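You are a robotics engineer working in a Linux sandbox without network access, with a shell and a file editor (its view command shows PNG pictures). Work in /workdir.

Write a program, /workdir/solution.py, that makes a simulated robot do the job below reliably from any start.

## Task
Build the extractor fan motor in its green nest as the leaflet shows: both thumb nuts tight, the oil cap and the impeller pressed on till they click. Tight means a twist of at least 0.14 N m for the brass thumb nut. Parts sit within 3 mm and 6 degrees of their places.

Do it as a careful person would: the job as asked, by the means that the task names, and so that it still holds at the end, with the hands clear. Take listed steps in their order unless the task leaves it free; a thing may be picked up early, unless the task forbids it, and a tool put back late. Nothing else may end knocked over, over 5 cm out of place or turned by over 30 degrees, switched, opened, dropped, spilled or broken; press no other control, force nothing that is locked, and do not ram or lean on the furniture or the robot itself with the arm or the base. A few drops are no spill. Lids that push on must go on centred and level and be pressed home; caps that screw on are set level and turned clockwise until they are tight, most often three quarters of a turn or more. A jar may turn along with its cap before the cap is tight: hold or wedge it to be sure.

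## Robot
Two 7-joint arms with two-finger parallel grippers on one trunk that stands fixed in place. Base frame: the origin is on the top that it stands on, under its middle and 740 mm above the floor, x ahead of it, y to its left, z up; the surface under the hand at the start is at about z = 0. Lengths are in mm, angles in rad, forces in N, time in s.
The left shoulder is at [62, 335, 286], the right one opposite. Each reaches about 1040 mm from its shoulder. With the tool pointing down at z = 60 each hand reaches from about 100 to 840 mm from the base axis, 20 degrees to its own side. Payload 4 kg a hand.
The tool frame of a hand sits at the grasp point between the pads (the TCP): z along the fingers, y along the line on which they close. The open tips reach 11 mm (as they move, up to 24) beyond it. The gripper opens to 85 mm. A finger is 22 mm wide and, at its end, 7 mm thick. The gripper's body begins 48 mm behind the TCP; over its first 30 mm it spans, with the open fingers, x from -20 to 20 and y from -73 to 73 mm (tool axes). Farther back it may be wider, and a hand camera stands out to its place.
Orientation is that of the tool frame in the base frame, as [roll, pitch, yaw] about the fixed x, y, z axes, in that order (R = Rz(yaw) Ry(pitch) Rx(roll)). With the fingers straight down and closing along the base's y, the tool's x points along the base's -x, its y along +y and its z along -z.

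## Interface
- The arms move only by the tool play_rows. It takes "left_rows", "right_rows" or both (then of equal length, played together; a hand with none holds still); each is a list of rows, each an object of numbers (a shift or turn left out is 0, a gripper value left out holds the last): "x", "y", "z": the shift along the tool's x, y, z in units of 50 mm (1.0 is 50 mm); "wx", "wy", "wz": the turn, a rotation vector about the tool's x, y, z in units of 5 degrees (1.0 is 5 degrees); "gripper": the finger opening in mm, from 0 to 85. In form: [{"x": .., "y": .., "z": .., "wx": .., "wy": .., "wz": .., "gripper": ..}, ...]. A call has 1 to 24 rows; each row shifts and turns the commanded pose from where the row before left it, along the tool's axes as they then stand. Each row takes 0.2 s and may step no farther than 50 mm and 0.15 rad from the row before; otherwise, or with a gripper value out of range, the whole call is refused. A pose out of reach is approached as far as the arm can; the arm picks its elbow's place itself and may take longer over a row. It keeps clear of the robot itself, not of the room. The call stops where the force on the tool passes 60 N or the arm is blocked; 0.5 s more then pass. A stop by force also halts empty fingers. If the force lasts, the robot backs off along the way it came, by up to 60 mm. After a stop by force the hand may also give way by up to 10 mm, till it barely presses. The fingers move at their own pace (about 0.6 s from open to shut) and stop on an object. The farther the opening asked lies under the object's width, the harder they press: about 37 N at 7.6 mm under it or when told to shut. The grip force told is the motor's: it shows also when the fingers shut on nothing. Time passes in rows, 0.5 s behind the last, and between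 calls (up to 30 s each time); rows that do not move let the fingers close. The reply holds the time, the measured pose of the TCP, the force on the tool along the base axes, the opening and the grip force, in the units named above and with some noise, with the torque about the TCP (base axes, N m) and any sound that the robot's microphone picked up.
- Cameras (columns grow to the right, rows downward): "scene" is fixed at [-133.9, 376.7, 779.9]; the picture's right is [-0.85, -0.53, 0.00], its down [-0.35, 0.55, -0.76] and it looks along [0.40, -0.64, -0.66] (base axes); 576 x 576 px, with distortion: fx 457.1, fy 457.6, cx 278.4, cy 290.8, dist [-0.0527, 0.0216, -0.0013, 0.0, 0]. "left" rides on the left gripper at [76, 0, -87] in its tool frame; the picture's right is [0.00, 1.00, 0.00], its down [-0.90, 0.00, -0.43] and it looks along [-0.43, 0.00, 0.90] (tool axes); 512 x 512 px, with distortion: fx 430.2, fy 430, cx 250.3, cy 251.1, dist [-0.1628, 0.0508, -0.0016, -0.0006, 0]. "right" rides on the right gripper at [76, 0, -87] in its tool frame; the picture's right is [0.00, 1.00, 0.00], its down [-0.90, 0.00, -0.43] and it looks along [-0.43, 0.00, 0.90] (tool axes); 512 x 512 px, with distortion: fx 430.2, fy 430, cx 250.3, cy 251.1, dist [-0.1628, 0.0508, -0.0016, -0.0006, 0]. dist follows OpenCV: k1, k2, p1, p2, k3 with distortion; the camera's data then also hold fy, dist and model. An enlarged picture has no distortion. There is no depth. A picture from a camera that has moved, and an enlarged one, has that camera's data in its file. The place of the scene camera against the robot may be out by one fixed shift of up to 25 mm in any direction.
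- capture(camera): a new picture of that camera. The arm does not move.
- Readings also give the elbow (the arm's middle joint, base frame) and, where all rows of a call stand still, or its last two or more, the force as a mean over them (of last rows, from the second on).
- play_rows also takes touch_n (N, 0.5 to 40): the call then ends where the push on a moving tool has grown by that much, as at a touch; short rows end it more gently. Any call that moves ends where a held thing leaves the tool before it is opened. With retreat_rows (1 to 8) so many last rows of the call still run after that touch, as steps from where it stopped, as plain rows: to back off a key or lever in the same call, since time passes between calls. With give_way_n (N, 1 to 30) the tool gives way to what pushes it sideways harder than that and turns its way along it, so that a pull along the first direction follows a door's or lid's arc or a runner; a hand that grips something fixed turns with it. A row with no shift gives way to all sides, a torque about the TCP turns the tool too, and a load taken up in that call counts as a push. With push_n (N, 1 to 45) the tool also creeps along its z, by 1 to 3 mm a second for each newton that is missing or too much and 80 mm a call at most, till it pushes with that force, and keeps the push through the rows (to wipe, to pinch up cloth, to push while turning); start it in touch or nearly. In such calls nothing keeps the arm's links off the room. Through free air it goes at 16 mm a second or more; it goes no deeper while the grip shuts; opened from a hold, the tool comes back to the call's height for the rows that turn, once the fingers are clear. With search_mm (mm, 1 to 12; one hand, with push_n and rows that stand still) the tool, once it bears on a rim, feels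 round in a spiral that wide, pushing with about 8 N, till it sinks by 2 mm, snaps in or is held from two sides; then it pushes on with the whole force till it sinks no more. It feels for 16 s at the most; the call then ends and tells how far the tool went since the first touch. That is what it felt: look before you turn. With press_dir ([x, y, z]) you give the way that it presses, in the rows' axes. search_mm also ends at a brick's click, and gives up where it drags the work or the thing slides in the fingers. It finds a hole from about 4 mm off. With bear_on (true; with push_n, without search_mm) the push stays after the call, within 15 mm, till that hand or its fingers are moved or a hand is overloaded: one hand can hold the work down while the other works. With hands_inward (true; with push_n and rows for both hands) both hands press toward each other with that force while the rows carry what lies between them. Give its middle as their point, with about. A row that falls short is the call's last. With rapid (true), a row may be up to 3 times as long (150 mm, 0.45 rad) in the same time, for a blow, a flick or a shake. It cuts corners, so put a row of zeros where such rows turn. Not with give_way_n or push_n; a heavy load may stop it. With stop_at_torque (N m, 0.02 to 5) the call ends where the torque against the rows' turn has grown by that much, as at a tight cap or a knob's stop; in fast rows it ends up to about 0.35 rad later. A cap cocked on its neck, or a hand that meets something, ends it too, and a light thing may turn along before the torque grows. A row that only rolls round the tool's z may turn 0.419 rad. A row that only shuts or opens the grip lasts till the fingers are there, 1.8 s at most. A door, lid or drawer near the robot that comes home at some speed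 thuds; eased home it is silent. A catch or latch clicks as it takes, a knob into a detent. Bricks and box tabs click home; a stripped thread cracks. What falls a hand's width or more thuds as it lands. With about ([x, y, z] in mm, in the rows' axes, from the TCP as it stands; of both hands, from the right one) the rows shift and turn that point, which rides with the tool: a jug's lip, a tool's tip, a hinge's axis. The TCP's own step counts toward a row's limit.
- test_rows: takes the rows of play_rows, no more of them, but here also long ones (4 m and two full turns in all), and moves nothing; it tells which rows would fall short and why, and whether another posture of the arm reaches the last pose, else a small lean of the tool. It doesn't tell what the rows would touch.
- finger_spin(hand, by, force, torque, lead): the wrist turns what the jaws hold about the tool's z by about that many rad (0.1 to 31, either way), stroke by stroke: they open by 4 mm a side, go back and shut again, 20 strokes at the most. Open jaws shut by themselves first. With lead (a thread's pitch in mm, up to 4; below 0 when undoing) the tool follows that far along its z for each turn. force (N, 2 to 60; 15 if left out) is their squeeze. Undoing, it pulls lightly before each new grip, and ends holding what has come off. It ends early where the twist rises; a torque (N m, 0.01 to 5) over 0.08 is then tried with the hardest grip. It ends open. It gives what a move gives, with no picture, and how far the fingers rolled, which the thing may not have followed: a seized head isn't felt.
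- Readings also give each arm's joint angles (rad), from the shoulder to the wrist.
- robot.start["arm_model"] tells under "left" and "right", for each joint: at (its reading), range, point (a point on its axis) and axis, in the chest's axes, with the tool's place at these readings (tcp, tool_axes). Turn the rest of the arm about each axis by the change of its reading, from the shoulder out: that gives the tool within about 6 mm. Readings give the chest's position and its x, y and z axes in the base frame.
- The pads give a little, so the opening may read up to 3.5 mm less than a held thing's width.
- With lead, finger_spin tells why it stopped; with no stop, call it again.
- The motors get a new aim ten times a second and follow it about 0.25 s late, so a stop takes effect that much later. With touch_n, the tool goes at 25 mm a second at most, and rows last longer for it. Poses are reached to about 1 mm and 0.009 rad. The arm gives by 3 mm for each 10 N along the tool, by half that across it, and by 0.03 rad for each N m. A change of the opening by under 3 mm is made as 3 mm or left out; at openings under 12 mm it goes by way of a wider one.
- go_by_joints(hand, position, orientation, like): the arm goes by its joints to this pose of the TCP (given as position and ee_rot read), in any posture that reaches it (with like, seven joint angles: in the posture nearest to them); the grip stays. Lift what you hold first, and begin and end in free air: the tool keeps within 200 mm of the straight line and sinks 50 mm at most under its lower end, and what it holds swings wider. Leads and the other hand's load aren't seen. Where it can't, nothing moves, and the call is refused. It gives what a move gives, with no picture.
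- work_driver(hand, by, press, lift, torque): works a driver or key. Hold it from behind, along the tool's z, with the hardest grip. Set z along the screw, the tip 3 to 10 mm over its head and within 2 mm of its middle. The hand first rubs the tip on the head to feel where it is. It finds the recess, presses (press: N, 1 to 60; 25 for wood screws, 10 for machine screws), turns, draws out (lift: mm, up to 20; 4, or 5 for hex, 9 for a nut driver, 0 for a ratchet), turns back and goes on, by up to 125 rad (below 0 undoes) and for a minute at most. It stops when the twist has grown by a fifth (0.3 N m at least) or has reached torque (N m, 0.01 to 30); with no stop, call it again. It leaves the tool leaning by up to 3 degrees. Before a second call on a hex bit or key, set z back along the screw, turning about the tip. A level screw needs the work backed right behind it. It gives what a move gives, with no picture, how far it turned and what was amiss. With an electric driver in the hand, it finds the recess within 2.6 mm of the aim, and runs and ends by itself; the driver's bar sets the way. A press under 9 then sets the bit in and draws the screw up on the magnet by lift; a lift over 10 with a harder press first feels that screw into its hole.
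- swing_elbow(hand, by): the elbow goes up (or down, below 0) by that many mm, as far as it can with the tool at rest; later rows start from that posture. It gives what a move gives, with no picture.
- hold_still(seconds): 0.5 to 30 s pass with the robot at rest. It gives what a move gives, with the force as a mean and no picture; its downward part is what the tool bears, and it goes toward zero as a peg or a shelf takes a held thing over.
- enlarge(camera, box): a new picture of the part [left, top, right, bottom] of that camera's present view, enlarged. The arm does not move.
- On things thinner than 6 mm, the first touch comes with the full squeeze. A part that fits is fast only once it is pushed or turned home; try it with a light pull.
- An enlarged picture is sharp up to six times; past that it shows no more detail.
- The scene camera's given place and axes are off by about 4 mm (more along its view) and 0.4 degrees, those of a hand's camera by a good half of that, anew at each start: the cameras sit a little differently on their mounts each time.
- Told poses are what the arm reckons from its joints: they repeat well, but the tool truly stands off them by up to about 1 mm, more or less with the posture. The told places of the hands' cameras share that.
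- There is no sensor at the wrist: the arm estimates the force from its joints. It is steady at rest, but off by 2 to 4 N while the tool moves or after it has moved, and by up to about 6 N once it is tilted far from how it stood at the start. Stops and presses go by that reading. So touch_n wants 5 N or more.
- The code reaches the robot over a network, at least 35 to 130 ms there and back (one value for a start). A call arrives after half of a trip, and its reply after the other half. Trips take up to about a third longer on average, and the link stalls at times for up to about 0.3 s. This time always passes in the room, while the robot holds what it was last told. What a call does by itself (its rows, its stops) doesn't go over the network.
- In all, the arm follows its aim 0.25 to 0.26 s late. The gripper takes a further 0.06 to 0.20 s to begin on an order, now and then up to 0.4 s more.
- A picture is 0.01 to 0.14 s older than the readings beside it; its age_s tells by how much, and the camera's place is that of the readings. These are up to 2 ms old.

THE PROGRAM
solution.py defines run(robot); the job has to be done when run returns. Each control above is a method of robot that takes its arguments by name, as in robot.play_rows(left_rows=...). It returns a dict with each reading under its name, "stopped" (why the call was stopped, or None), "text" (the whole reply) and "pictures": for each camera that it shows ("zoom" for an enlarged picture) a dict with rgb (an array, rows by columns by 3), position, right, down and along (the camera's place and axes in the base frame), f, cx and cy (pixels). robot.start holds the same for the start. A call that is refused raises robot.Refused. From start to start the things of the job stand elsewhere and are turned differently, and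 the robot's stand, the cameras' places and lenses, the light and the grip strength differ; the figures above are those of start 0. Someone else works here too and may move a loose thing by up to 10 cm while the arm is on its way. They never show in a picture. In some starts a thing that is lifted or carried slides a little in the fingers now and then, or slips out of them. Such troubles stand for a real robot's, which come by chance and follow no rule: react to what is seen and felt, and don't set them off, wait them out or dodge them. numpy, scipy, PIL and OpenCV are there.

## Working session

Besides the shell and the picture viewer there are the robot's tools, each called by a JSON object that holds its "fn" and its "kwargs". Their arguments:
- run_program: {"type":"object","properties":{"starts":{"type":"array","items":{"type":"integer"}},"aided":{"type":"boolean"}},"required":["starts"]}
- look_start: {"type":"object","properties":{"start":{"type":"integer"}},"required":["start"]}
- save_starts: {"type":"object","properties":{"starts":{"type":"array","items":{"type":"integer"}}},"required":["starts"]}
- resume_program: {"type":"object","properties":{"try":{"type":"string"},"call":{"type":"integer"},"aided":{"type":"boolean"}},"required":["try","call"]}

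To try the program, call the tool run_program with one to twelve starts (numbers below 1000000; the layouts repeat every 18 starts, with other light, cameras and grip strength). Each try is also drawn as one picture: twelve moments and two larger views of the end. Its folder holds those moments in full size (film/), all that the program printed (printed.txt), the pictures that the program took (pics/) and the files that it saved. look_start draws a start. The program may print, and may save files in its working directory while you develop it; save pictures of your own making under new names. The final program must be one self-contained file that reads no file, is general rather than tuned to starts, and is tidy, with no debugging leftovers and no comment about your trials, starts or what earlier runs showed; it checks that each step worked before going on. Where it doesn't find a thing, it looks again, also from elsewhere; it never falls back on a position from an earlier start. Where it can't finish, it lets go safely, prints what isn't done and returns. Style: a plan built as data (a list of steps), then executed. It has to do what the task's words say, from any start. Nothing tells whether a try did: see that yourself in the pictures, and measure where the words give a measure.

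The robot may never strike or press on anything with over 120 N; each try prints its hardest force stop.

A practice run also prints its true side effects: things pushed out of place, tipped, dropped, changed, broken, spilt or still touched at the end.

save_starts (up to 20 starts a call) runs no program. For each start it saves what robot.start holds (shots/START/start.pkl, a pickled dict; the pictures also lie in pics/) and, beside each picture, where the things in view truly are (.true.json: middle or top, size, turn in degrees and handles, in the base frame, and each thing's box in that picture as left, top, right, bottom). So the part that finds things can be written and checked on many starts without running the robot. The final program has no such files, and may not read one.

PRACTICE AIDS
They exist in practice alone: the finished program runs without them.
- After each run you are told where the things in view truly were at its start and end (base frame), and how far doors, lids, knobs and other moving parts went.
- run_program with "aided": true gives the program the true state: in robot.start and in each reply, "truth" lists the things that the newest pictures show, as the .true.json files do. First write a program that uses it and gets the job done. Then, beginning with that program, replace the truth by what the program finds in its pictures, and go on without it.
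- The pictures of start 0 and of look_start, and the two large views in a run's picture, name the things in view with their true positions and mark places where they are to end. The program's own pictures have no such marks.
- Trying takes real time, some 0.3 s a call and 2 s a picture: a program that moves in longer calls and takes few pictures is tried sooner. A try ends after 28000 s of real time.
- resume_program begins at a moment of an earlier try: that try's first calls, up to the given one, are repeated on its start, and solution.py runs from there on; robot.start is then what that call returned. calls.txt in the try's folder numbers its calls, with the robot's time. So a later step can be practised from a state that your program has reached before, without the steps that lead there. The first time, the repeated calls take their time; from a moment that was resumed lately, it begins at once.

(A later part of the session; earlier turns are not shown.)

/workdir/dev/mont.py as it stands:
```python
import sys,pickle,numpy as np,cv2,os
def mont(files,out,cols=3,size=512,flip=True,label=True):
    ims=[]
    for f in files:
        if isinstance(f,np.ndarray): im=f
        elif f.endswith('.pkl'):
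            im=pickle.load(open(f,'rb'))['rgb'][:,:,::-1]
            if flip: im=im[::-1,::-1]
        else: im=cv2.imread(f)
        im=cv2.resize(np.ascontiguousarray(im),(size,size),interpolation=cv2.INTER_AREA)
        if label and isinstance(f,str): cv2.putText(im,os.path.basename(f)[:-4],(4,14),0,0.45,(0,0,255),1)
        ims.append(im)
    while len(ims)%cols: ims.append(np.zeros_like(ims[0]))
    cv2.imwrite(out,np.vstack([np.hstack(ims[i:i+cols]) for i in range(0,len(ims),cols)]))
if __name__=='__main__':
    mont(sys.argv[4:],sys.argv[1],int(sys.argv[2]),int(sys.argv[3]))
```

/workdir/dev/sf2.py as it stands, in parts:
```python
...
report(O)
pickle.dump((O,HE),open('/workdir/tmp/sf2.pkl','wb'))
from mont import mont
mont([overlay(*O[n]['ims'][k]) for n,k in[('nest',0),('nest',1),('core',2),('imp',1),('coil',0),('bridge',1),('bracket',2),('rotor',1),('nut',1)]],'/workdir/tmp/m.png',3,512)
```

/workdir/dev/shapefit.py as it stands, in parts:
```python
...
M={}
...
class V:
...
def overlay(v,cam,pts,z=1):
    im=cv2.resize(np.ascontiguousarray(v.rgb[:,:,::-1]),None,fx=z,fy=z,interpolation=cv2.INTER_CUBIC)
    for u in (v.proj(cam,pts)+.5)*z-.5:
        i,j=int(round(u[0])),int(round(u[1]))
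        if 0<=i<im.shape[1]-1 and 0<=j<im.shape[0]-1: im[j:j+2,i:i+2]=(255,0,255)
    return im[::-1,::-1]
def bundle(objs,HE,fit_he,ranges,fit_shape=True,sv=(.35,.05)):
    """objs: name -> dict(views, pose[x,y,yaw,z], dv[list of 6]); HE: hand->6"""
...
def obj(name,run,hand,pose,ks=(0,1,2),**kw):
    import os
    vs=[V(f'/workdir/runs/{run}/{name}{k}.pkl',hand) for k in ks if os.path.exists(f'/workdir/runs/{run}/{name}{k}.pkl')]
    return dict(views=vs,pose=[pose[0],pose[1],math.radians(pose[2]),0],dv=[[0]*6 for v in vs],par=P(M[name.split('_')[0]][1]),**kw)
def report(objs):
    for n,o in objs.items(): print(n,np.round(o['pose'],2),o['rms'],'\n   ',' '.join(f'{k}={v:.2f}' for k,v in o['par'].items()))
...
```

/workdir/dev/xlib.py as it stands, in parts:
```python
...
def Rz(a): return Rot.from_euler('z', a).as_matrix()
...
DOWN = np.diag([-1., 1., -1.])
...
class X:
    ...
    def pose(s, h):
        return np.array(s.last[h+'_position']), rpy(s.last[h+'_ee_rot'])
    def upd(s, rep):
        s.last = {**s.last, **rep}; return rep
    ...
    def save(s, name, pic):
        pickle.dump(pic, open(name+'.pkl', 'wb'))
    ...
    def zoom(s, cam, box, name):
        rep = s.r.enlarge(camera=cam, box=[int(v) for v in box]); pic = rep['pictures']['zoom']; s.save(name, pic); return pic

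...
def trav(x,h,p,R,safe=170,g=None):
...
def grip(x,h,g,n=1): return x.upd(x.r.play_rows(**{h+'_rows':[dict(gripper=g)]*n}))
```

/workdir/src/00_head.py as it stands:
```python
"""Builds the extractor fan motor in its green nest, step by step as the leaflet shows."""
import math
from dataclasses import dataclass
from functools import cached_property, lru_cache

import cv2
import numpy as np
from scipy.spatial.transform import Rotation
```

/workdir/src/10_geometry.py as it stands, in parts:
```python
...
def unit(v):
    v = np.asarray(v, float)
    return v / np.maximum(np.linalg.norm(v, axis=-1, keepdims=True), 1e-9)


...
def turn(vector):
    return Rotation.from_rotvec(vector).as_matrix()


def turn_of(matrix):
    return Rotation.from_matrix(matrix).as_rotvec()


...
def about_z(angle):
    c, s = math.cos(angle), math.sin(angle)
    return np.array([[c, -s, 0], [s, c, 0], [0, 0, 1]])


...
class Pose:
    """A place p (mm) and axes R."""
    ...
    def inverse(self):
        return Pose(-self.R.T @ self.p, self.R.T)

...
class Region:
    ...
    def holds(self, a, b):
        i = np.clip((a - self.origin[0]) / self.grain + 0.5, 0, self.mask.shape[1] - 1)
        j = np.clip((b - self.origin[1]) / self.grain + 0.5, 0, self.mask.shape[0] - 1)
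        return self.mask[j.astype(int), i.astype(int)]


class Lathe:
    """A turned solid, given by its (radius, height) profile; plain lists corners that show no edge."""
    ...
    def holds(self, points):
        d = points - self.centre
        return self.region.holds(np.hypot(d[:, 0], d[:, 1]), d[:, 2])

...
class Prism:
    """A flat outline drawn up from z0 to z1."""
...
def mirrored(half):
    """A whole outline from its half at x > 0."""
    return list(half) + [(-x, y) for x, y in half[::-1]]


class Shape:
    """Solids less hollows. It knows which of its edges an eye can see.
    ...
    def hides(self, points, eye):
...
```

```bash
cd /workdir/dev; cat > sf3.py <<'EOF'
from shapefit import *
import glob
O,HE=pickle.load(open('/workdir/tmp/sf2.pkl','rb'))
for n,o in O.items():
    if n!='bush':
        for f in sorted(glob.glob(f'/workdir/runs/007_start0/{n}1?.pkl')): o['views'].append(V(f,'right'))
    o['dv']=[[0]*6 for v in o['views']]; o['sxy']=10
O['bush_b']=obj('bush','007_start0','right',(291,94,0),ks=(10,11,12))
# chamfers back to their seen sizes
for n,keys in dict(nest='pc',bracket='h0 ri rc',bush='c c0',spacer='z0 H',felt='c bz z0 H',nut='R c bc bz b H',rotor='c z0 z1 R Re ze Rt zt',imp='c H',cap='z0 H',bridge='B Bc',coil='xi xo w bx').items():
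    for k in keys.split(): O[n]['par'][k]=M[n][1][k]
O['coil']['pose'][:2]=(54.5,-158.3);O['coil']['par'].update(w=12.8)
N={'nest':O['nest']}
HE['right']=[0]*6
bundle(N,HE,True,[10,10,8,8,6,6,4,4],False)
bundle(N,HE,True,[3,3,2,2,2,1.5,1.5,1.5,1,1,1],True)
print({h:np.round(v,2) for h,v in HE.items()}); report(N); print(np.round(O['nest']['dv'],2))
rest={k:O[k] for k in O if k!='nest'}
bundle(rest,HE,False,[12,12,10,10,8,8,6,6,4,4,3,3,2,2],False,sv=(.5,.08))
report(rest)
pickle.dump((O,HE),open('/workdir/tmp/sf3.pkl','wb'))
EOF
time python3 sf3.py | grep -v '^    [Rrsx].*='
```

```text
{'left': array([0., 0., 0., 0., 0., 0.]), 'right': array([-0.34, -0.54, -5.43, -0.22, -0.21, -0.06])}
nest [ 3.2645e+02 -1.5555e+02 -1.5700e+00  3.0000e-02] [(0.6, 0.56), (0.68, 0.62), (0.68, 0.48), (0.71, 0.62), (0.57, 0.66), (0.56, 0.65), (0.62, 0.67), (0.58, 0.62), (0.6, 0.66), (0.54, 0.66), (0.62, 0.6), (0.67, 0.65), (0.57, 0.67)] 
    X=67.23 Y0=-34.34 Y1=59.42 H=9.23 f=1.45 px=32.99 py=35.99 pr=4.97 ph=34.02 pc=-0.06 wi=9.74 wo=15.15 xi=40.64 xo=46.12 xs=22.33 wh=16.57 bx=57.94 by0=-24.88 by1=50.03 br=4.46 bh=11.73
[[ 0.3  -0.01  0.43  0.01  0.02  0.01]
 [-0.15 -0.11 -0.85  0.02  0.01  0.01]
 [ 0.09 -0.05 -0.35 -0.02 -0.01 -0.02]
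 [-0.35 -0.22 -0.68  0.02 -0.02 -0.02]
 [-0.02  0.18 -0.23 -0.02  0.   -0.01]
 [-0.09 -0.06 -0.39 -0.   -0.02 -0.02]
 [ 0.11  0.12  0.55 -0.    0.01 -0.01]
 [ 0.05  0.22 -0.2  -0.02 -0.    0.02]
 [-0.21 -0.08 -0.1  -0.01 -0.01  0.  ]
 [ 0.4   0.11  0.31 -0.    0.02  0.02]
 [-0.03  0.13  0.29  0.01  0.03  0.01]
 [-0.03 -0.27  0.59  0.03 -0.01  0.01]
 [-0.09  0.02  0.46 -0.01 -0.01 -0.01]]
bracket [2.3176e+02 6.7900e+01 3.1300e+00 2.0000e-01] [(0.79, 0.7), (0.68, 0.69), (0.78, 0.7), (0.84, 0.71), (0.94, 0.7), (0.89, 0.68)] 
    X=38.95 Y=8.67 H=8.56 g=8.46 h0=3.00 R=8.71 Rh=11.52 ri=6.20 rc=7.20 sx=31.48 cr=6.82 ch=25.31 cc=0.75 sr=2.35 sh=71.72 st=1.55 sc=1.34
core [ 2.7098e+02 -5.3150e+01 -1.0400e+00  2.5000e-01] [(0.75, 0.71), (0.46, 0.74), (0.6, 0.7), (0.68, 0.68), (0.6, 0.73), (0.71, 0.69)] 
    X=38.40 Y0=-19.57 Y1=44.32 c=2.15 H=15.65 ux=20.62 uy=19.77 R=14.19 hx=31.51 hr=2.67 s0=29.58 s1=39.31 sx=26.48 sz=4.00
bush [ 3.4559e+02  8.0280e+01 -1.5000e-01  1.7000e-01] [(1.22, 0.72), (0.95, 0.67), (0.95, 0.67)] 
spacer [ 3.451e+02 -3.007e+02 -4.000e-02  6.000e-02] [(0.53, 0.75), (0.82, 0.74), (0.78, 0.74), (0.85, 0.73), (0.82, 0.72)] 
felt [ 3.813e+02 -3.436e+01 -2.000e-01  2.000e-01] [(0.96, 0.64), (0.9, 0.69), (0.89, 0.67), (0.9, 0.66), (0.86, 0.71), (0.88, 0.66)] 
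nut [ 4.3309e+02 -2.5896e+02 -2.2000e-01  1.7000e-01] [(1.17, 0.54), (1.33, 0.56), (1.12, 0.53), (1.48, 0.61), (1.02, 0.32), (1.4, 0.53)] 
rotor [ 5.0046e+02 -3.3396e+02 -5.0000e-02  2.0000e-01] [(0.98, 0.74), (0.77, 0.64), (0.94, 0.67), (0.76, 0.71), (0.78, 0.71), (0.91, 0.7)] 
imp [ 4.6663e+02  5.1000e+00 -2.9300e+00  2.1000e-01] [(0.79, 0.73), (1.04, 0.66), (1.01, 0.7), (0.84, 0.71), (0.95, 0.71)] 
cap [ 2.3626e+02 -2.2279e+02 -6.0000e-02  3.0000e-02] [(0.8, 0.35), (1.09, 0.28), (1.02, 0.7), (1.51, 0.6)] 
bridge [ 173.18 -191.84    1.51    0.  ] [(0.57, 0.75), (0.57, 0.74), (0.62, 0.74), (0.81, 0.73), (0.81, 0.7)] 
coil [ 5.6010e+01 -1.5729e+02  1.9000e+00 -1.1000e-01] [(1.35, 0.42), (1.24, 0.47), (1.21, 0.59)] 
bush_b [ 2.9533e+02  9.3270e+01 -0.0000e+00  1.0000e-02] [(nan, 0.0), (0.71, 0.13), (nan, 0.0)] /workdir/dev/shapefit.py:127: RuntimeWarning: invalid value encountered in scalar divide
  o['ims'].append((v,cam,S[vis,:3])); o['rms'].append((round(float(np.sqrt((conf*r0**2).sum()/conf.sum())),2),round(float(conf.mean()),2)))

real	0m9.898s
user	0m18.066s
sys	0m0.795s
```

```bash
cd /workdir/dev; cat > sf4.py <<'EOF'
from shapefit import *
O,HE=pickle.load(open('/workdir/tmp/sf3.pkl','rb'))
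del O['bush_b']
HE['left']=[-.8,2,-1,-.4,.2,.1]
for n,o in O.items():
    if n not in('nest',): o['dv']=[[0]*6 for v in o['views']]
    o['sz']=.5
for n in('bracket','core','imp'):
    for k in O[n]['par']: O[n]['par'][k]*=1.016
O['nut']['par'].update(R=9.8,r=6,b=2.6,bc=3,c=.8,Rt=8.9)
O['bush']['par'].update(R=9,r=5.9,h=9,b=3.2,bc=4.5)
O['spacer']['par'].update(R=6,b=3.3,bc=4.2)
O['felt']['par'].update(R=8.8,b=3.4,bc=4.3)
O['bridge']['par'].update(sx=32,R=11.8,r=7.8,h=19,z1=27,B=6.3,Bc=7.3)
O['bracket']['par'].update(ri=6.3,rc=7.3,h0=3)
O['rotor']['par'].update(R=13.6,z0=19.5,z1=35.5,Re=12.8,ze=37,Rt=11.3,zt=38.5)
O['imp']['par'].update(H=24,c=1.5,R=9)
L={k:O[k] for k in('cap','bridge','coil')}
h=HE['right']; bundle(L,HE,True,[12,12,10,10,8,8,6,6,4,4],False); HE['right']=h
rest={k:O[k] for k in O if k!='nest'}
bundle(rest,HE,False,[10,8,6,6,4,4,3,3,2,2],False,sv=(.5,.08))
bundle(O,HE,True,[2,2,2,1.5,1.5,1.5,1.2,1.2,1.2,1,1,1,1,1],True)
print({h:np.round(v,2) for h,v in HE.items()})
report(O)
pickle.dump((O,HE),open('/workdir/tmp/sf4.pkl','wb'))
from mont import mont
mont([overlay(*O[n]['ims'][k]) for n,k in[('bush',1),('spacer',3),('felt',4),('nut',4),('cap',2),('coil',2),('coil',1),('rotor',4),('bracket',4)]],'/workdir/tmp/m.png',3,512)
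EOF
time python3 sf4.py | sed 's/\[(.*)\]//'
```

```text
{'left': array([-0.15,  2.44, -2.38, -0.32,  0.22,  0.17]), 'right': array([-0.49,  0.07, -5.49, -0.04, -0.2 , -0.2 ])}
nest [ 326.42 -155.51   -1.57    0.81]  
    X=67.46 Y0=-34.54 Y1=59.63 H=8.77 f=1.99 px=32.95 py=35.95 pr=4.96 ph=33.54 pc=-0.06 wi=9.73 wo=15.13 xi=40.59 xo=46.08 xs=22.27 wh=16.07 bx=57.89 by0=-24.86 by1=49.97 br=4.45 bh=11.21
bracket [2.3136e+02 6.7760e+01 3.1300e+00 7.0000e-02]  
    X=39.42 Y=8.94 H=8.72 g=8.50 h0=2.68 R=8.78 Rh=11.45 ri=6.33 rc=7.30 sx=31.89 cr=6.93 ch=25.51 cc=0.78 sr=2.37 sh=72.27 st=1.58 sc=1.28
core [270.34 -53.23  -1.04  -0.49]  
    X=38.90 Y0=-19.93 Y1=44.86 c=2.09 H=15.89 ux=20.91 uy=19.98 R=14.42 hx=31.91 hr=2.73 s0=29.95 s1=39.78 sx=26.85 sz=4.06
bush [ 3.4624e+02  8.0370e+01 -1.5000e-01  1.1000e-01]  
    R=8.95 H=16.61 c=0.30 r=6.09 h=8.90 b=3.24 bc=4.45 bz=1.22 c0=1.43
spacer [ 3.4517e+02 -3.0084e+02  0.0000e+00 -1.1000e-01]  
    R=5.98 H=9.49 c=0.30 b=3.30 bc=4.15 bz=0.80 z0=-0.51
felt [ 3.8159e+02 -3.4220e+01 -2.2000e-01 -3.0000e-02]  
    R=8.78 H=7.81 c=0.32 b=3.41 bc=4.24 bz=0.81 z0=0.15
nut [ 4.3360e+02 -2.5922e+02 -3.0000e-01 -5.0000e-02]  
    R=9.96 H=19.77 c=0.40 Rt=8.90 r=6.01 h=8.03 b=2.57 bc=3.15 bz=0.03 z0=0.10
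rotor [ 5.0040e+02 -3.3411e+02 -1.1000e-01  2.0000e-02]  
    r=3.02 c=1.06 z0=20.13 z1=36.05 R=13.82 Re=13.00 ze=37.28 Rt=11.48 zt=38.94 H=94.65
imp [ 4.6741e+02  5.4500e+00 -2.9400e+00  4.0000e-02]  
    R=9.00 H=23.68 c=1.53 g=12.26 x0=7.31 y0=-3.41 z0=1.59 x1=22.09 y1=-10.36 z1=1.61 x2=32.14 y2=-13.98 z2=1.76 x3=39.74 y3=-9.56 z3=3.81 x4=41.13 y4=-8.42 z4=4.17 x5=41.98 y5=-0.01 z5=6.39 x6=41.33 y6=7.17 z6=8.24 x7=40.54 y7=10.27 z7=9.07 x8=32.66 y8=14.58 z8=10.81 x9=24.29 y9=12.38 z9=11.61 x10=7.17 y10=3.94 z10=10.91
cap [ 2.3783e+02 -2.2229e+02 -3.1000e-01 -2.0000e-02]  
    R=12.41 H=18.73 c=0.29 b=3.60 bc=3.93 bz=0.29 z0=0.02
bridge [ 171.13 -193.16    1.51   -0.57]  
    sx=31.91 r=7.84 h=18.66 b=2.89 R=11.80 z0=13.86 z1=26.76 B=6.31 Bc=7.29 w=6.39 a0=11.86 a1=17.92
coil [  57.03 -156.99    1.92   -0.76]  
    xi=17.41 xo=19.25 w=12.69 H=33.47 bx=27.00 bw=4.26 b0=9.96 b1=22.66 ww=12.00 w0=3.00 w1=31.00 ty=23.60 t0=14.14 t1=19.45 wx=17.00
real	0m21.263s
user	0m39.831s
sys	0m0.951s
```

View /workdir/tmp/m.png

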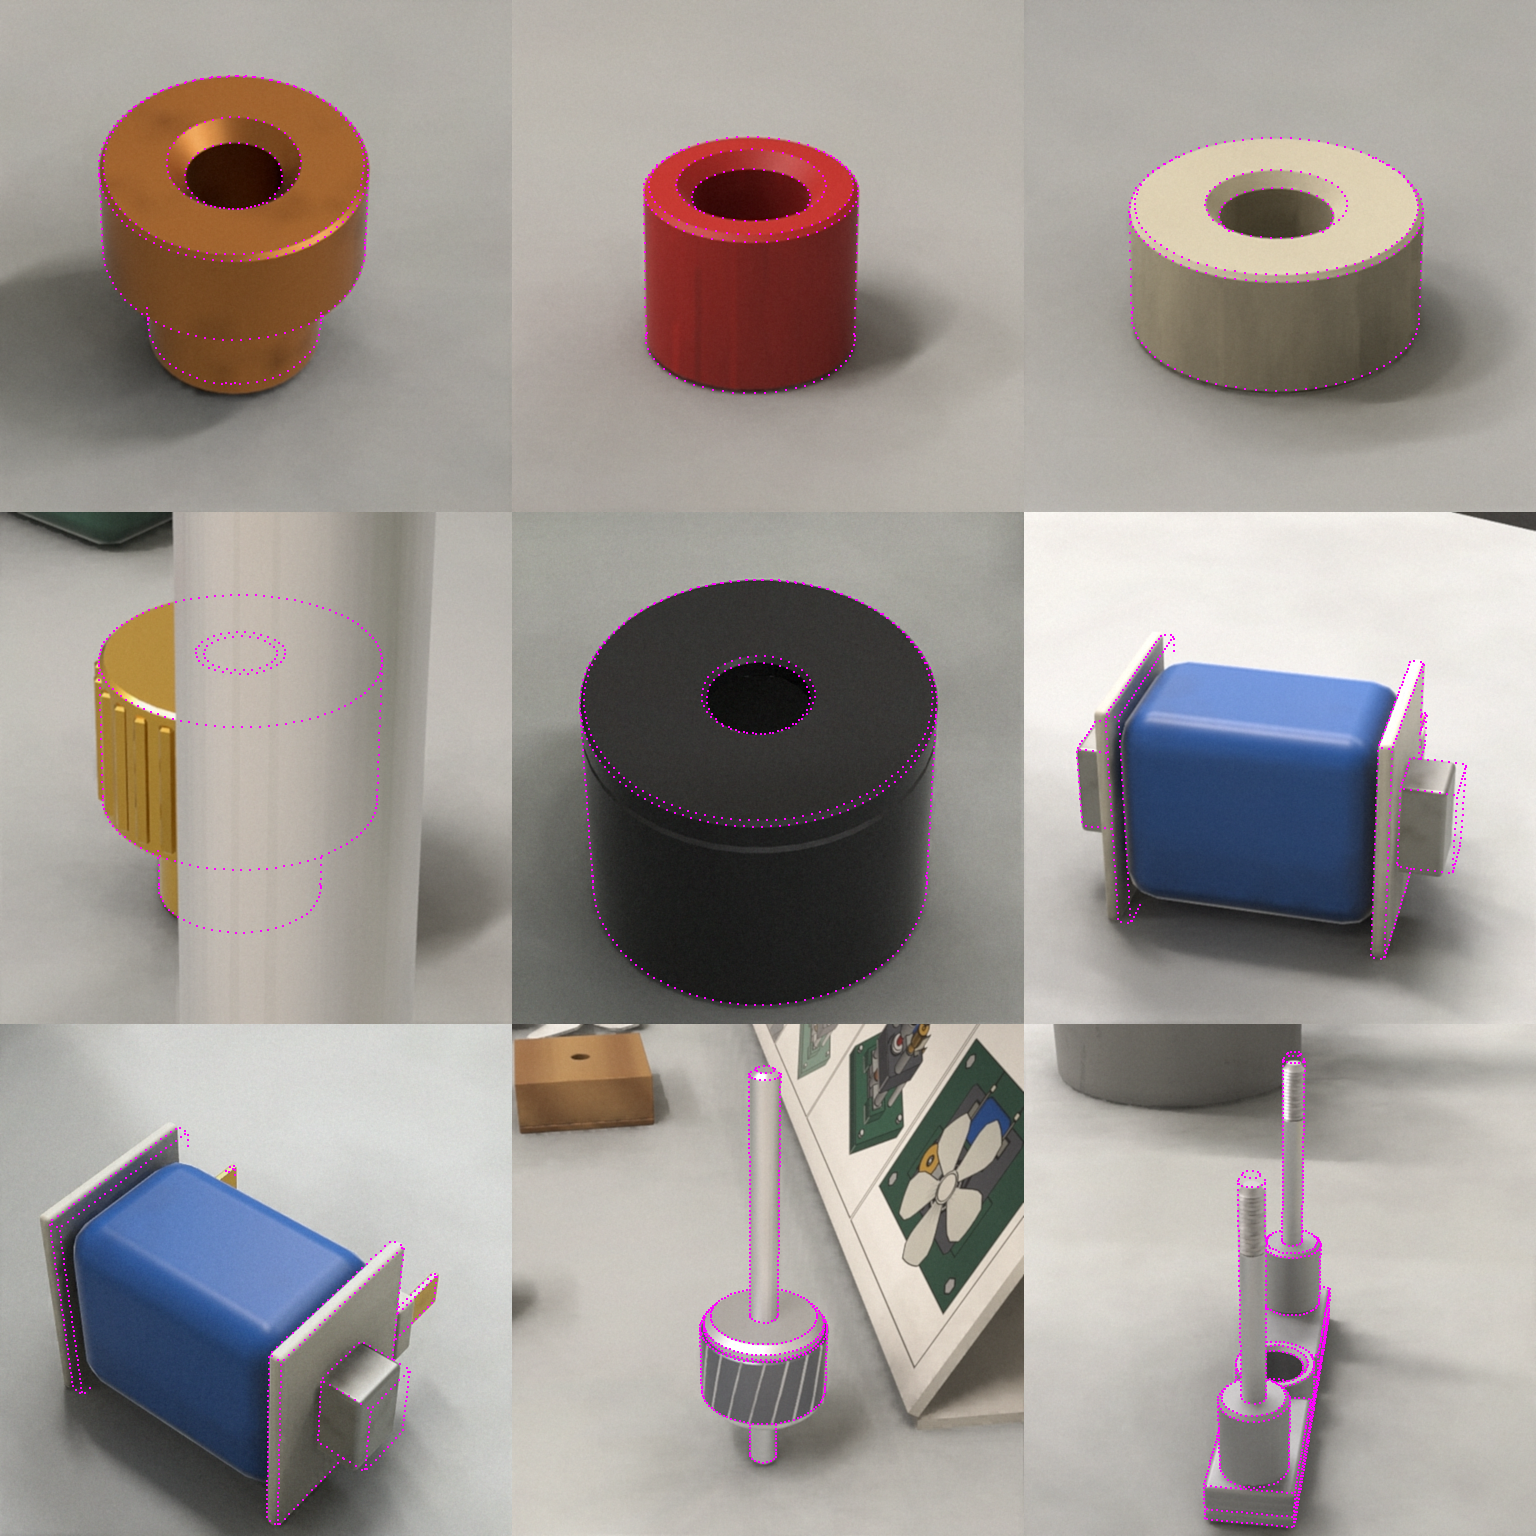

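```bash
cd /workdir
cat > dev/e6.py <<'EOF'
def run(robot):
    x = X(robot)
    trav(x,'left',[300,560,350],Rz(np.pi*1.2)@DOWN)
    P=np.array([326,-156,150.]); R=Rz(np.pi/2)@DOWN
    trav(x,'right',P,R); print(x.last['right_joint angles'],x.last['right_elbow'])
    t=time.time(); r=x.upd(robot.swing_elbow(hand='right',by=200)); print(r['text'][:40],r['stopped'],r['right_joint angles'],r['right_elbow'],time.time()-t,r['right_position'])
    rng=np.random.default_rng(0)
    def row(d): return dict(x=float(d[0]/50),y=float(d[1]/50),z=float(d[2]/50))
    for mode in 'abcde':
        out=[]
        for k in range(6):
            d=rng.normal(size=3); d=d/np.linalg.norm(d)*25
            e=np.array([0,0,{'a':0,'b':2.4,'c':0,'d':6,'e':1.2}[mode]])
            rows=[row(d),row(-d-e)]+([row(e)] if mode!='a' else [])
            if mode=='e': rows=[row(d),row(-d-e),row(e*0),row(e)]
            r=x.upd(robot.play_rows(right_rows=rows)); out.append(np.array(r['right_position'])-P)
        print(mode,np.round(np.mean(out,0),2),np.round(np.std(out,0),2),r['right_ee_rot'],r['right_joint angles'][2])
    for k in range(6):
        r=x.upd(robot.play_rows(right_rows=[row([0,0,5])],touch_n=6)); print(np.round(np.array(r['right_position'])-P,1),end=' ')
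    print()
    for g in (85,45,20):
        r=grip(x,'right',g)
        for k,b in enumerate([[0,260,180,440],[332,260,512,440]] if g==85 else [[140,240,372,472]]):
            pic=x.zoom('right',b,f'fin{g}_{k}'); pic['tool']=x.pose('right'); pic['w']=r['right_grip_width']; x.save(f'fin{g}_{k}',pic)
    for k,b in enumerate([[0,260,180,440],[332,260,512,440]]):
        pic=x.zoom('left',b,f'lfin85_{k}'); pic['tool']=x.pose('left'); pic['w']=x.last['left_grip_width']; x.save(f'lfin85_{k}',pic)
EOF
cat dev/xlib.py dev/e6.py > solution.py
```

```text
(no output)
```

{"fn": "run_program", "kwargs": {"starts": [0], "aided": true}}

```text
start 0: the program ran to its end; ended at 56 s after 49 calls; force stops 0; side effects: none; picture: runs/008_start0/film.png
truly, at the start (base frame, mm): studded bracket middle [230.0, 68.0, 36.0], turned 180.0 degrees; bronze bush middle [345.0, 81.0, 9.0], turned 72.0 degrees; stator core middle [280.0, -47.0, 8.0], turned -59.0 degrees; field coil middle [50.0, -160.0, 17.0], turned 110.0 degrees; small cage rotor middle [499.0, -333.0, 48.0], turned -114.0 degrees; shaft spacer middle [344.0, -300.0, 5.0], turned 107.0 degrees; bridge bracket middle [170.0, -193.0, 14.0], turned 86.0 degrees; bronze bush middle [178.0, -66.0, 9.0], turned 2.0 degrees; felt oil ring middle [380.0, -34.0, 4.0], turned 169.0 degrees; brass thumb nut middle [267.0, -268.0, 10.0], turned 167.0 degrees; brass thumb nut middle [432.0, -258.0, 10.0], turned 49.0 degrees; oil cap middle [236.0, -223.0, 10.0], turned -115.0 degrees; impeller middle [464.0, 6.0, 12.0], turned -167.0 degrees; extractor motor leaflet middle [642.0, -124.0, 133.0], turned -93.0 degrees; rotor block middle [470.0, -105.0, 10.0], turned -90.0 degrees; yellow duster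 middle [471.0, -728.0, 21.0], its own corners [[562.0, -643.0, 1.0], [478.0, -707.0, 2.0], [534.0, -849.0, 1.0], [363.0, -685.0, 1.0]], 25% lying open
truly, at the end (base frame, mm): studded bracket middle [230.0, 68.0, 36.0], turned 180.0 degrees; bronze bush middle [345.0, 81.0, 9.0], turned 72.0 degrees; stator core middle [280.0, -47.0, 8.0], turned -59.0 degrees; field coil middle [50.0, -160.0, 17.0], turned 110.0 degrees; shaft spacer middle [344.0, -300.0, 5.0], turned 107.0 degrees; bridge bracket middle [170.0, -193.0, 14.0], turned 86.0 degrees; bronze bush middle [178.0, -66.0, 9.0], turned 2.0 degrees; felt oil ring middle [380.0, -34.0, 4.0], turned 169.0 degrees; brass thumb nut middle [267.0, -268.0, 10.0], turned 167.0 degrees; brass thumb nut middle [432.0, -258.0, 10.0], turned 49.0 degrees; oil cap middle [236.0, -223.0, 10.0], turned -115.0 degrees; impeller middle [464.0, 6.0, 12.0], turned -167.0 degrees; rotor block middle [470.0, -105.0, 10.0], turned -90.0 degrees; extractor motor leaflet middle [642.0, -124.0, 133.0], turned -93.0 degrees; centre cap middle [200.0, 170.0, 10.0], turned -90.0 degrees; domed wire guard middle [355.0, 227.0, 30.0], turned -90.0 degrees
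[0.81, 0.258, 0.286, 2.157, -0.11, 0.742, -2.019] [139.8, -255.0, 692.0]
t: 10.9
left_position: [299.5, 559.8, 35 None [0.808, 0.258, 0.286, 2.157, -0.112, 0.742, -2.019] [139.8, -255.0, 692.0] 0.6035459041595459 [325.5, -156.6, 149.7]
a [-0.57 -0.43 -0.18] [0.18 0.41 0.25] [3.14, 0.0, -1.571] 0.286
b [-0.65 -0.45 -0.18] [0.11 0.27 0.16] [3.14, 0.0, -1.569] 0.284
c [-0.53 -0.58 -0.03] [0.14 0.3  0.22] [3.14, 0.002, -1.569] 0.281
d [-0.45 -0.68 -0.22] [0.28 0.18 0.2 ] [3.14, 0.0, -1.571] 0.279
e [-0.28 -0.38  0.12] [0.29 0.43 0.3 ] [3.14, 0.0, -1.569] 0.281
[-0.1 -0.9 -5.3] [ -0.6  -0.5 -10.4] [  0.    0.  -15.4] [ -0.9  -0.4 -20.1] [ -0.3   0.  -25.4] [ -0.8  -0.3 -30.3]
```

```bash
cd /workdir; cat > src/20_parts.py <<'EOF'
# ---------------------------------------------------------------- the parts
# Each part's origin lies at its foot, on its axis. The nest's x runs along the studs, its y toward the posts.

STUD_X, STUD_TOP, SHAFT_TOP = 32.0, 71.0, 95.0


def nest_shape():
    solids = [box(-67.3, 67.3, -34.4, 59.4, 0.8, 7.6, uprights=False)]
    pocket = [(22.3, -15.1), (46.1, -15.1), (46.1, 15.1), (22.3, 15.1),
              (22.3, 9.7), (40.6, 9.7), (40.6, -9.7), (22.3, -9.7)]
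    bolt = [(4.45 * math.sin(k * math.pi / 3), 4.45 * math.cos(k * math.pi / 3)) for k in range(6)]
    for side in (-1, 1):
        solids.append(Lathe([(0, 9), (5, 9), (5, 33.7), (4.2, 34.5), (0, 34.5)], side * 33, 36))
        solids.append(Prism([(side * x, y) for x, y in pocket], 9, 16.5))
        solids += [Prism(np.add(bolt, (side * 58, y)), 9, 11.7) for y in (-25, 50)]
    return Shape(solids, pitch=1.8)


def bracket_shape():
    solids = [Lathe([(6.3, 3), (8.8, 3), (8.8, 11.5), (7.3, 11.5), (6.3, 10.5)])]
    for side in (-1, 1):
        solids += [box(side * 8.5, side * 39.6, -8.95, 8.95, 0, 8.8),
                   Lathe([(0, 8.8), (6.95, 8.8), (6.95, 24.7), (6.2, 25.5), (0, 25.5)], side * STUD_X),
                   Lathe([(0, 25.5), (2.4, 25.5), (2.4, 69.7), (1.55, STUD_TOP), (0, STUD_TOP)], side * STUD_X)]
    return Shape(solids, cores=[box(-9, 9, -8.95, 8.95, 0, 3)], pitch=1.2)


def core_shape():
    half = [(36.9, -20), (39, -17.9), (39, 42.9), (36.9, 45), (21, 45),
            (21, 39.9), (26.9, 39.9), (26.9, 30), (21, 30), (21, 20)]
    holes = [Lathe([(0, -0.4), (r, -0.4), (r, 0), (r, 16), (r, 16.4), (0, 16.4)], x, plain=(1, 4))
             for r, x in ((14.45, 0), (2.75, STUD_X), (2.75, -STUD_X))]
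    return Shape([Prism(mirrored(half), 0, 16)], holes, pitch=1.5)


def coil_shape():
    solids = []
    for side in (-1, 1):
        solids += [box(side * 18.2, side * 19.9, -12.8, 12.8, 0, 33.8),
                   box(side * 19.9, side * 26.3, -4.3, 4.3, 10.4, 23.2),
                   box(side * 18.8, side * 19.3, 12.8, 24, 14.4, 19.4)]
    return Shape(solids, cores=[box(-17, 17, -12, 12, 6, 28), box(-17, 17, -8, 8, 2, 32)], pitch=1.2)


def rotor_shape():
    return Shape([Lathe([(0, 0), (2, 0), (3, 1), (3, 17), (0, 17)], plain=(1, 3)),
                  Lathe([(0, 17), (11.5, 17), (13, 18.6), (13, 20), (13.8, 20), (13.8, 36), (13, 36),
                         (13, 37.4), (11.5, 39), (0, 39)], plain=(3, 6)),
                  Lathe([(0, 39), (3, 39), (3, 93.9), (2, SHAFT_TOP), (0, SHAFT_TOP)])])


def bridge_shape():
    solids = [Lathe([(6.3, 14), (11.8, 14), (11.8, 27), (7.3, 27), (6.3, 26)])]
    for side in (-1, 1):
        solids += [Lathe([(2.9, 0), (7.85, 0), (7.85, 19), (2.9, 19)], side * STUD_X),
                   box(side * 9, side * 28, -6.4, 6.4, 12, 18, uprights=False)]
    return Shape(solids)


def impeller_shape():
    blade = np.array([(7.3, -3.4, 1.6), (22.1, -10.4, 1.6), (32.1, -14, 1.8), (40.6, -9, 4), (42, 0, 6.4),
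                      (40.7, 10, 9), (32.7, 14.6, 10.8), (24.3, 12.4, 11.6), (7.2, 3.9, 10.9)])
    blades = [blade @ about_z(k * 2 * math.pi / 5).T for k in range(5)]
    hub = Lathe([(0, 0), (9, 0), (9, 12.3), (9, 22.2), (7.5, 23.7), (0, 23.7)], plain=(1,))
    return Shape([hub], lines=[pair for b in blades for pair in zip(b, b[1:])])


def ring_shape(*profile):
    return Shape([Lathe(profile)], pitch=0.7)


NEST = nest_shape()
SHAPES = {
    'bracket': bracket_shape(), 'core': core_shape(), 'coil': coil_shape(), 'rotor': rotor_shape(),
    'bridge': bridge_shape(), 'impeller': impeller_shape(),
    'bush': ring_shape((3.25, 0), (5.1, 0), (6.05, 1), (6.05, 8.8), (8.95, 8.8), (8.95, 16.4), (8.65, 16.7), (4.45, 16.7), (3.25, 15.5)),
    'spacer': ring_shape((3.3, 0), (5.7, 0), (6, 0.3), (6, 9.7), (5.7, 10), (4.15, 10), (3.3, 9.2)),
    'felt': ring_shape((3.4, 0), (8.5, 0), (8.8, 0.3), (8.8, 7.5), (8.5, 7.8), (4.25, 7.8), (3.4, 7)),
    'nut': ring_shape((2.6, 0), (6, 0), (6, 8), (10, 8), (10, 19.3), (9.4, 19.9), (3.1, 19.9), (2.6, 19.4)),
    'cap': ring_shape((3.6, 0), (12.4, 0), (12.4, 18.45), (12.1, 18.75), (3.9, 18.75), (3.6, 18.45)),
}


# ---------------------------------------------------------------- the gripper, in tool axes

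def tip_reach(opening):
    """How far the finger tips stand out beyond the TCP."""
    return 24.3 - 57.15 + math.sqrt(57.15 ** 2 - (opening / 2 - 5.9) ** 2)


def finger_blocks(opening):
    """(x0, x1, y0, y1, z0, z1) of the pad, its back, the knuckle and the links of the finger at +y."""
    y, z = opening / 2, tip_reach(opening)
    return [(-11, 11, y, y + 7, z - 37.5, z), (-11, 11, y + 6, y + 13.5, z - 45, z - 6.5),
            (-17.5, 17.5, y, y + 18, z - 56, z - 39), (-13.5, 13.5, y + 14, y + 33, z - 62, z - 43),
            (-20, 20, min(y, 8), max(y + 33, 62), -80, z - 56)]


def both_sides(blocks):
    return blocks + [(x0, x1, -y1, -y0, z0, z1) for x0, x1, y0, y1, z0, z1 in blocks]


@lru_cache(maxsize=64)
def fingers_shape(opening, margin=0.0):
    grown = np.array(both_sides(finger_blocks(opening))) + margin * np.array([-1, 1, -1, 1, -1, 1])
    return Shape([box(*b) for b in grown])
EOF
cat > src/30_vision.py <<'EOF'
# ---------------------------------------------------------------- seeing

class View:
    """One picture with its camera. covers lists the (shape, pose) pairs that stand in the way."""

    def __init__(self, picture, mount=Pose(), covers=()):
        u, _, v = np.linalg.svd(np.column_stack([picture[k] for k in ('right', 'down', 'along')]))
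        self.camera = Pose(picture['position'], u @ v) @ mount
        self.f, self.centre = picture['f'], np.array([picture['cx'], picture['cy']])
        self.rgb, self.covers = picture['rgb'], list(covers)
        self.size = np.array(self.rgb.shape[1::-1])

    @cached_property
    def light(self):
        return cv2.GaussianBlur(np.log(self.rgb.astype(np.float32) + 20), (0, 0), 0.8)

    def project(self, points):
        local = (points - self.camera.p) @ self.camera.R
        return self.centre + self.f * local[..., :2] / np.maximum(local[..., 2:], 1)

    def shows(self, points, border=4):
        pixels = self.project(points)
        return ((pixels > border) & (pixels < self.size - 1 - border)).all(-1)

    def ground(self, pixel, z=0.0):
        """Where the ray through a pixel meets the height z."""
        ray = self.camera.R @ np.append((np.asarray(pixel) - self.centre) / self.f, 1)
        return self.camera.p + ray * (z - self.camera.p[2]) / min(ray[2], -1e-3)

    def pixel_size(self, point):
        return (point - self.camera.p) @ self.camera.R[:, 2] / self.f

    def visible(self, bodies, covers=()):
        """The edge points of some (shape, pose) pairs that the picture should show, and their directions."""
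        points, directions = [], []
        for shape, pose in bodies:
            samples = shape.samples(pose.inverse()(self.camera.p))
            points.append(pose(samples[:, :3]))
            directions.append(samples[:, 3:] @ pose.R.T)
        points, directions = np.vstack(points), np.vstack(directions)
        keep = np.flatnonzero(self.shows(points))
        for shape, pose in [*bodies, *covers, *self.covers]:
            local = pose.inverse()
            inside = local(points[keep])
            keep = keep[~shape.hides(inside, local(self.camera.p)) & ~shape.holds(inside)]
        return points[keep], directions[keep]

    def normals(self, points, directions):
        pixels = self.project(points)
        along = unit(self.project(points + 0.1 * directions) - pixels)
        return pixels, np.column_stack([-along[:, 1], along[:, 0]])

    def nearest_edges(self, points, directions, reach):
        """For each model point: how far across (px) the picture's edge lies, how sure that is, and the normal."""
        pixels, normals = self.normals(points, directions)
        along = normals[:, ::-1] * [1, -1]
        steps = np.arange(-int(2.5 * reach + 3), int(2.5 * reach + 3) + 1.0)
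        strips = []
        for k in (-2, 0, 2):
            grid = (pixels[:, None] + steps[:, None] * normals[:, None] + k * along[:, None]).astype(np.float32)
            strips.append(cv2.remap(self.light, grid, None, cv2.INTER_LINEAR, borderMode=cv2.BORDER_REPLICATE))
        profile = sum(strips) / 3
        slope = np.linalg.norm(profile[:, 2:] - profile[:, :-2], axis=2)
        lengthwise = np.linalg.norm(strips[2] - strips[0], axis=2)[:, 2:-2] / 2
        before, here, after = slope[:, :-2], slope[:, 1:-1], slope[:, 2:]
        peak = (here > before) & (here >= after)
        where = steps[2:-2] + peak * 0.5 * (before - after) / np.where(peak, before - 2 * here + after, 1)
        strength = here ** 2 / (here ** 2 + 0.06 ** 2 + (3 * lengthwise) ** 2)
        weight = peak * strength * np.exp(-where ** 2 / (2 * reach ** 2))
        total = weight.sum(1)
        return (weight * where).sum(1) / (total + 1e-9), weight.max(1), normals

    def lock(self, points, directions, span):
        """The shift in the picture (px, up to span mm) that best lays the model's edges on the picture's."""
        size = self.pixel_size(points.mean(0))
        shrink = max(1.0, 0.3 / size)
        light = cv2.resize(self.light, None, fx=1 / shrink, fy=1 / shrink, interpolation=cv2.INTER_AREA)
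        field = cv2.GaussianBlur(edge_field(light), (0, 0), 0.8)
        pixels, normals = self.normals(points, directions)
        pixels = (pixels + 0.5) / shrink - 0.5
        r = int(span / size / shrink) + 1
        field = cv2.copyMakeBorder(field, r, r + 2, r, r + 2, cv2.BORDER_CONSTANT)
        pattern = np.zeros((light.shape[0] + 2, light.shape[1] + 2, 2), np.float32)
        i, j = np.round(pixels).astype(int).T
        np.add.at(pattern, (j, i), doubled(normals))
        scores = cv2.matchTemplate(field, pattern, cv2.TM_CCORR)
        return (np.array(cv2.minMaxLoc(scores)[3]) - r) * shrink


def doubled(normals):
    """Directions as vectors of twice their angle, so that opposite ones are alike."""
    x, y = normals[..., 0], normals[..., 1]
    return np.stack([x * x - y * y, 2 * x * y], -1)


def edge_field(light):
    """Per pixel: the doubled direction of the edge there, of length 0 (none) to 1 (clear)."""
    dx, dy = (cv2.Sobel(light, cv2.CV_32F, *order, scale=0.25) for order in ((1, 0), (0, 1)))
    xx, yy, xy = (dx * dx).sum(2), (dy * dy).sum(2), (dx * dy).sum(2)
    return np.dstack([xx - yy, 2 * xy]) / (xx + yy + 0.07 ** 2)[..., None]


@dataclass
class Fit:
    pose: Pose
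    score: float


def fit(bodies, pose, views, slack, tilt, spin, covers=(), span=0.0, pivot=None):
    """Lays a model on the edges in the views, starting from pose and kept near it.

    bodies is a shape, or (shape, pose) pairs that move as one. slack (mm along the base axes),
    tilt and spin (rad) tell how far off the start may be; span (mm) first searches that far sideways.
    The score is the share of the model's edges that the pictures show.
    """
    bodies = [(bodies, Pose())] if isinstance(bodies, Shape) else bodies
    pivot = bodies[0][0].middle if pivot is None else np.array(pivot, float)
    stiffness = np.diag(1 / np.array([*np.broadcast_to(slack, 3), tilt, tilt, spin], float) ** 2)
    start = pose

    def edges():
        found = [(v, *v.visible([(s, pose @ p) for s, p in bodies], covers)) for v in views]
        local = pose.inverse()
        return [(v, local(points), directions @ pose.R) for v, points, directions in found if len(points) > 15]

    def step(rows):
        moved = np.append(pose(pivot) - start(pivot), turn_of(pose.R @ start.R.T))
        matrix, pull = stiffness.copy(), -stiffness @ moved
        for view, points, normals, offsets, weights in rows:
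            local = (points - view.camera.p) @ view.camera.R
            across = np.column_stack([normals, -(normals * local[:, :2]).sum(1) / local[:, 2]])
            across = across @ view.camera.R.T * view.f / local[:, 2:]
            jacobian = np.hstack([across, np.cross(points - pose(pivot), across)])
            matrix += jacobian.T @ (jacobian * weights[:, None])
            pull += jacobian.T @ (weights * offsets)
        change = np.linalg.solve(matrix, pull)
        R = turn(change[3:]) @ pose.R
        return Pose(pose(pivot) + change[:3] - R @ pivot, R)

    seen = edges()
    if not seen:
        return Fit(pose, 0.0)
    if span:
        view, points, directions = max(seen, key=lambda s: len(s[1]))
        shift = view.lock(pose(points), directions @ pose.R.T, span)
        for _ in range(2):
            wanted = shift + view.project(start(pivot)) - view.project(pose(pivot))
            pose = step([(view, np.tile(pose(pivot), (2, 1)), np.eye(2), wanted, np.full(2, 100.0))])
    for reaches in ((4, 4, 3, 3, 2), (2, 1.5, 1.5, 1, 1, 1)):
        seen = edges()
        for reach in reaches:
            rows = []
            for view, points, directions in seen:
                wide = max(1.0, reach * min(1.0, 0.25 / view.pixel_size(pose(pivot))))
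                offsets, sure, normals = view.nearest_edges(pose(points), directions @ pose.R.T, wide)
                weights = sure / (sure + 0.3) * min(1, 250 / len(points)) / (0.5 + wide ** 2)
                rows.append((view, pose(points), normals, offsets, weights))
            pose = step(rows)
    sure = [view.nearest_edges(pose(points), directions @ pose.R.T, 1.3)[1] for view, points, directions in seen]
    return Fit(pose, float(np.concatenate(sure).mean()) if sure else 0.0)
EOF
cat > dev/lib.py <<'EOF'
import sys,pickle,json,glob,time,os
for _f in sorted(glob.glob('/workdir/src/*.py')): exec(compile(open(_f).read(),_f,'exec'))
from mont import mont
np.set_printoptions(precision=2,suppress=True,linewidth=200)
def load(f): return pickle.load(open(f,'rb'))
def over(view,bodies,covers=(),z=1,col=(255,0,255),im=None):
    if im is None: im=cv2.resize(np.ascontiguousarray(view.rgb[:,:,::-1]),None,fx=z,fy=z,interpolation=cv2.INTER_CUBIC)
    pts,_=view.visible(bodies,covers)
    for u in (view.project(pts)+.5)*z-.5:
        i,j=int(round(u[0])),int(round(u[1])); im[j:j+1+(z>1),i:i+1+(z>1)]=col
    return im
EOF
cat > dev/t1.py <<'EOF'
from lib import *
HE=Pose([-.49,.07,-5.49],turn(np.array([-.04,-.2,-.2])/100))
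ims=[]
for n,w in [('fin85_0',85),('fin85_1',85),('fin45_0',45),('fin20_0',20)]:
    d=load(f'/workdir/runs/008_start0/{n}.pkl'); v=View(d,HE); T=Pose(*d['tool'])
    sh=fingers_shape(d['w'])
    v.rgb=(255*(v.rgb/255.)**.55).astype(np.uint8)
    ims.append(over(v,[(sh,T)],z=2))
mont(ims,'/workdir/tmp/m.png',2,700)
EOF
cd dev; python3 t1.py
```

```text
(no output)
```

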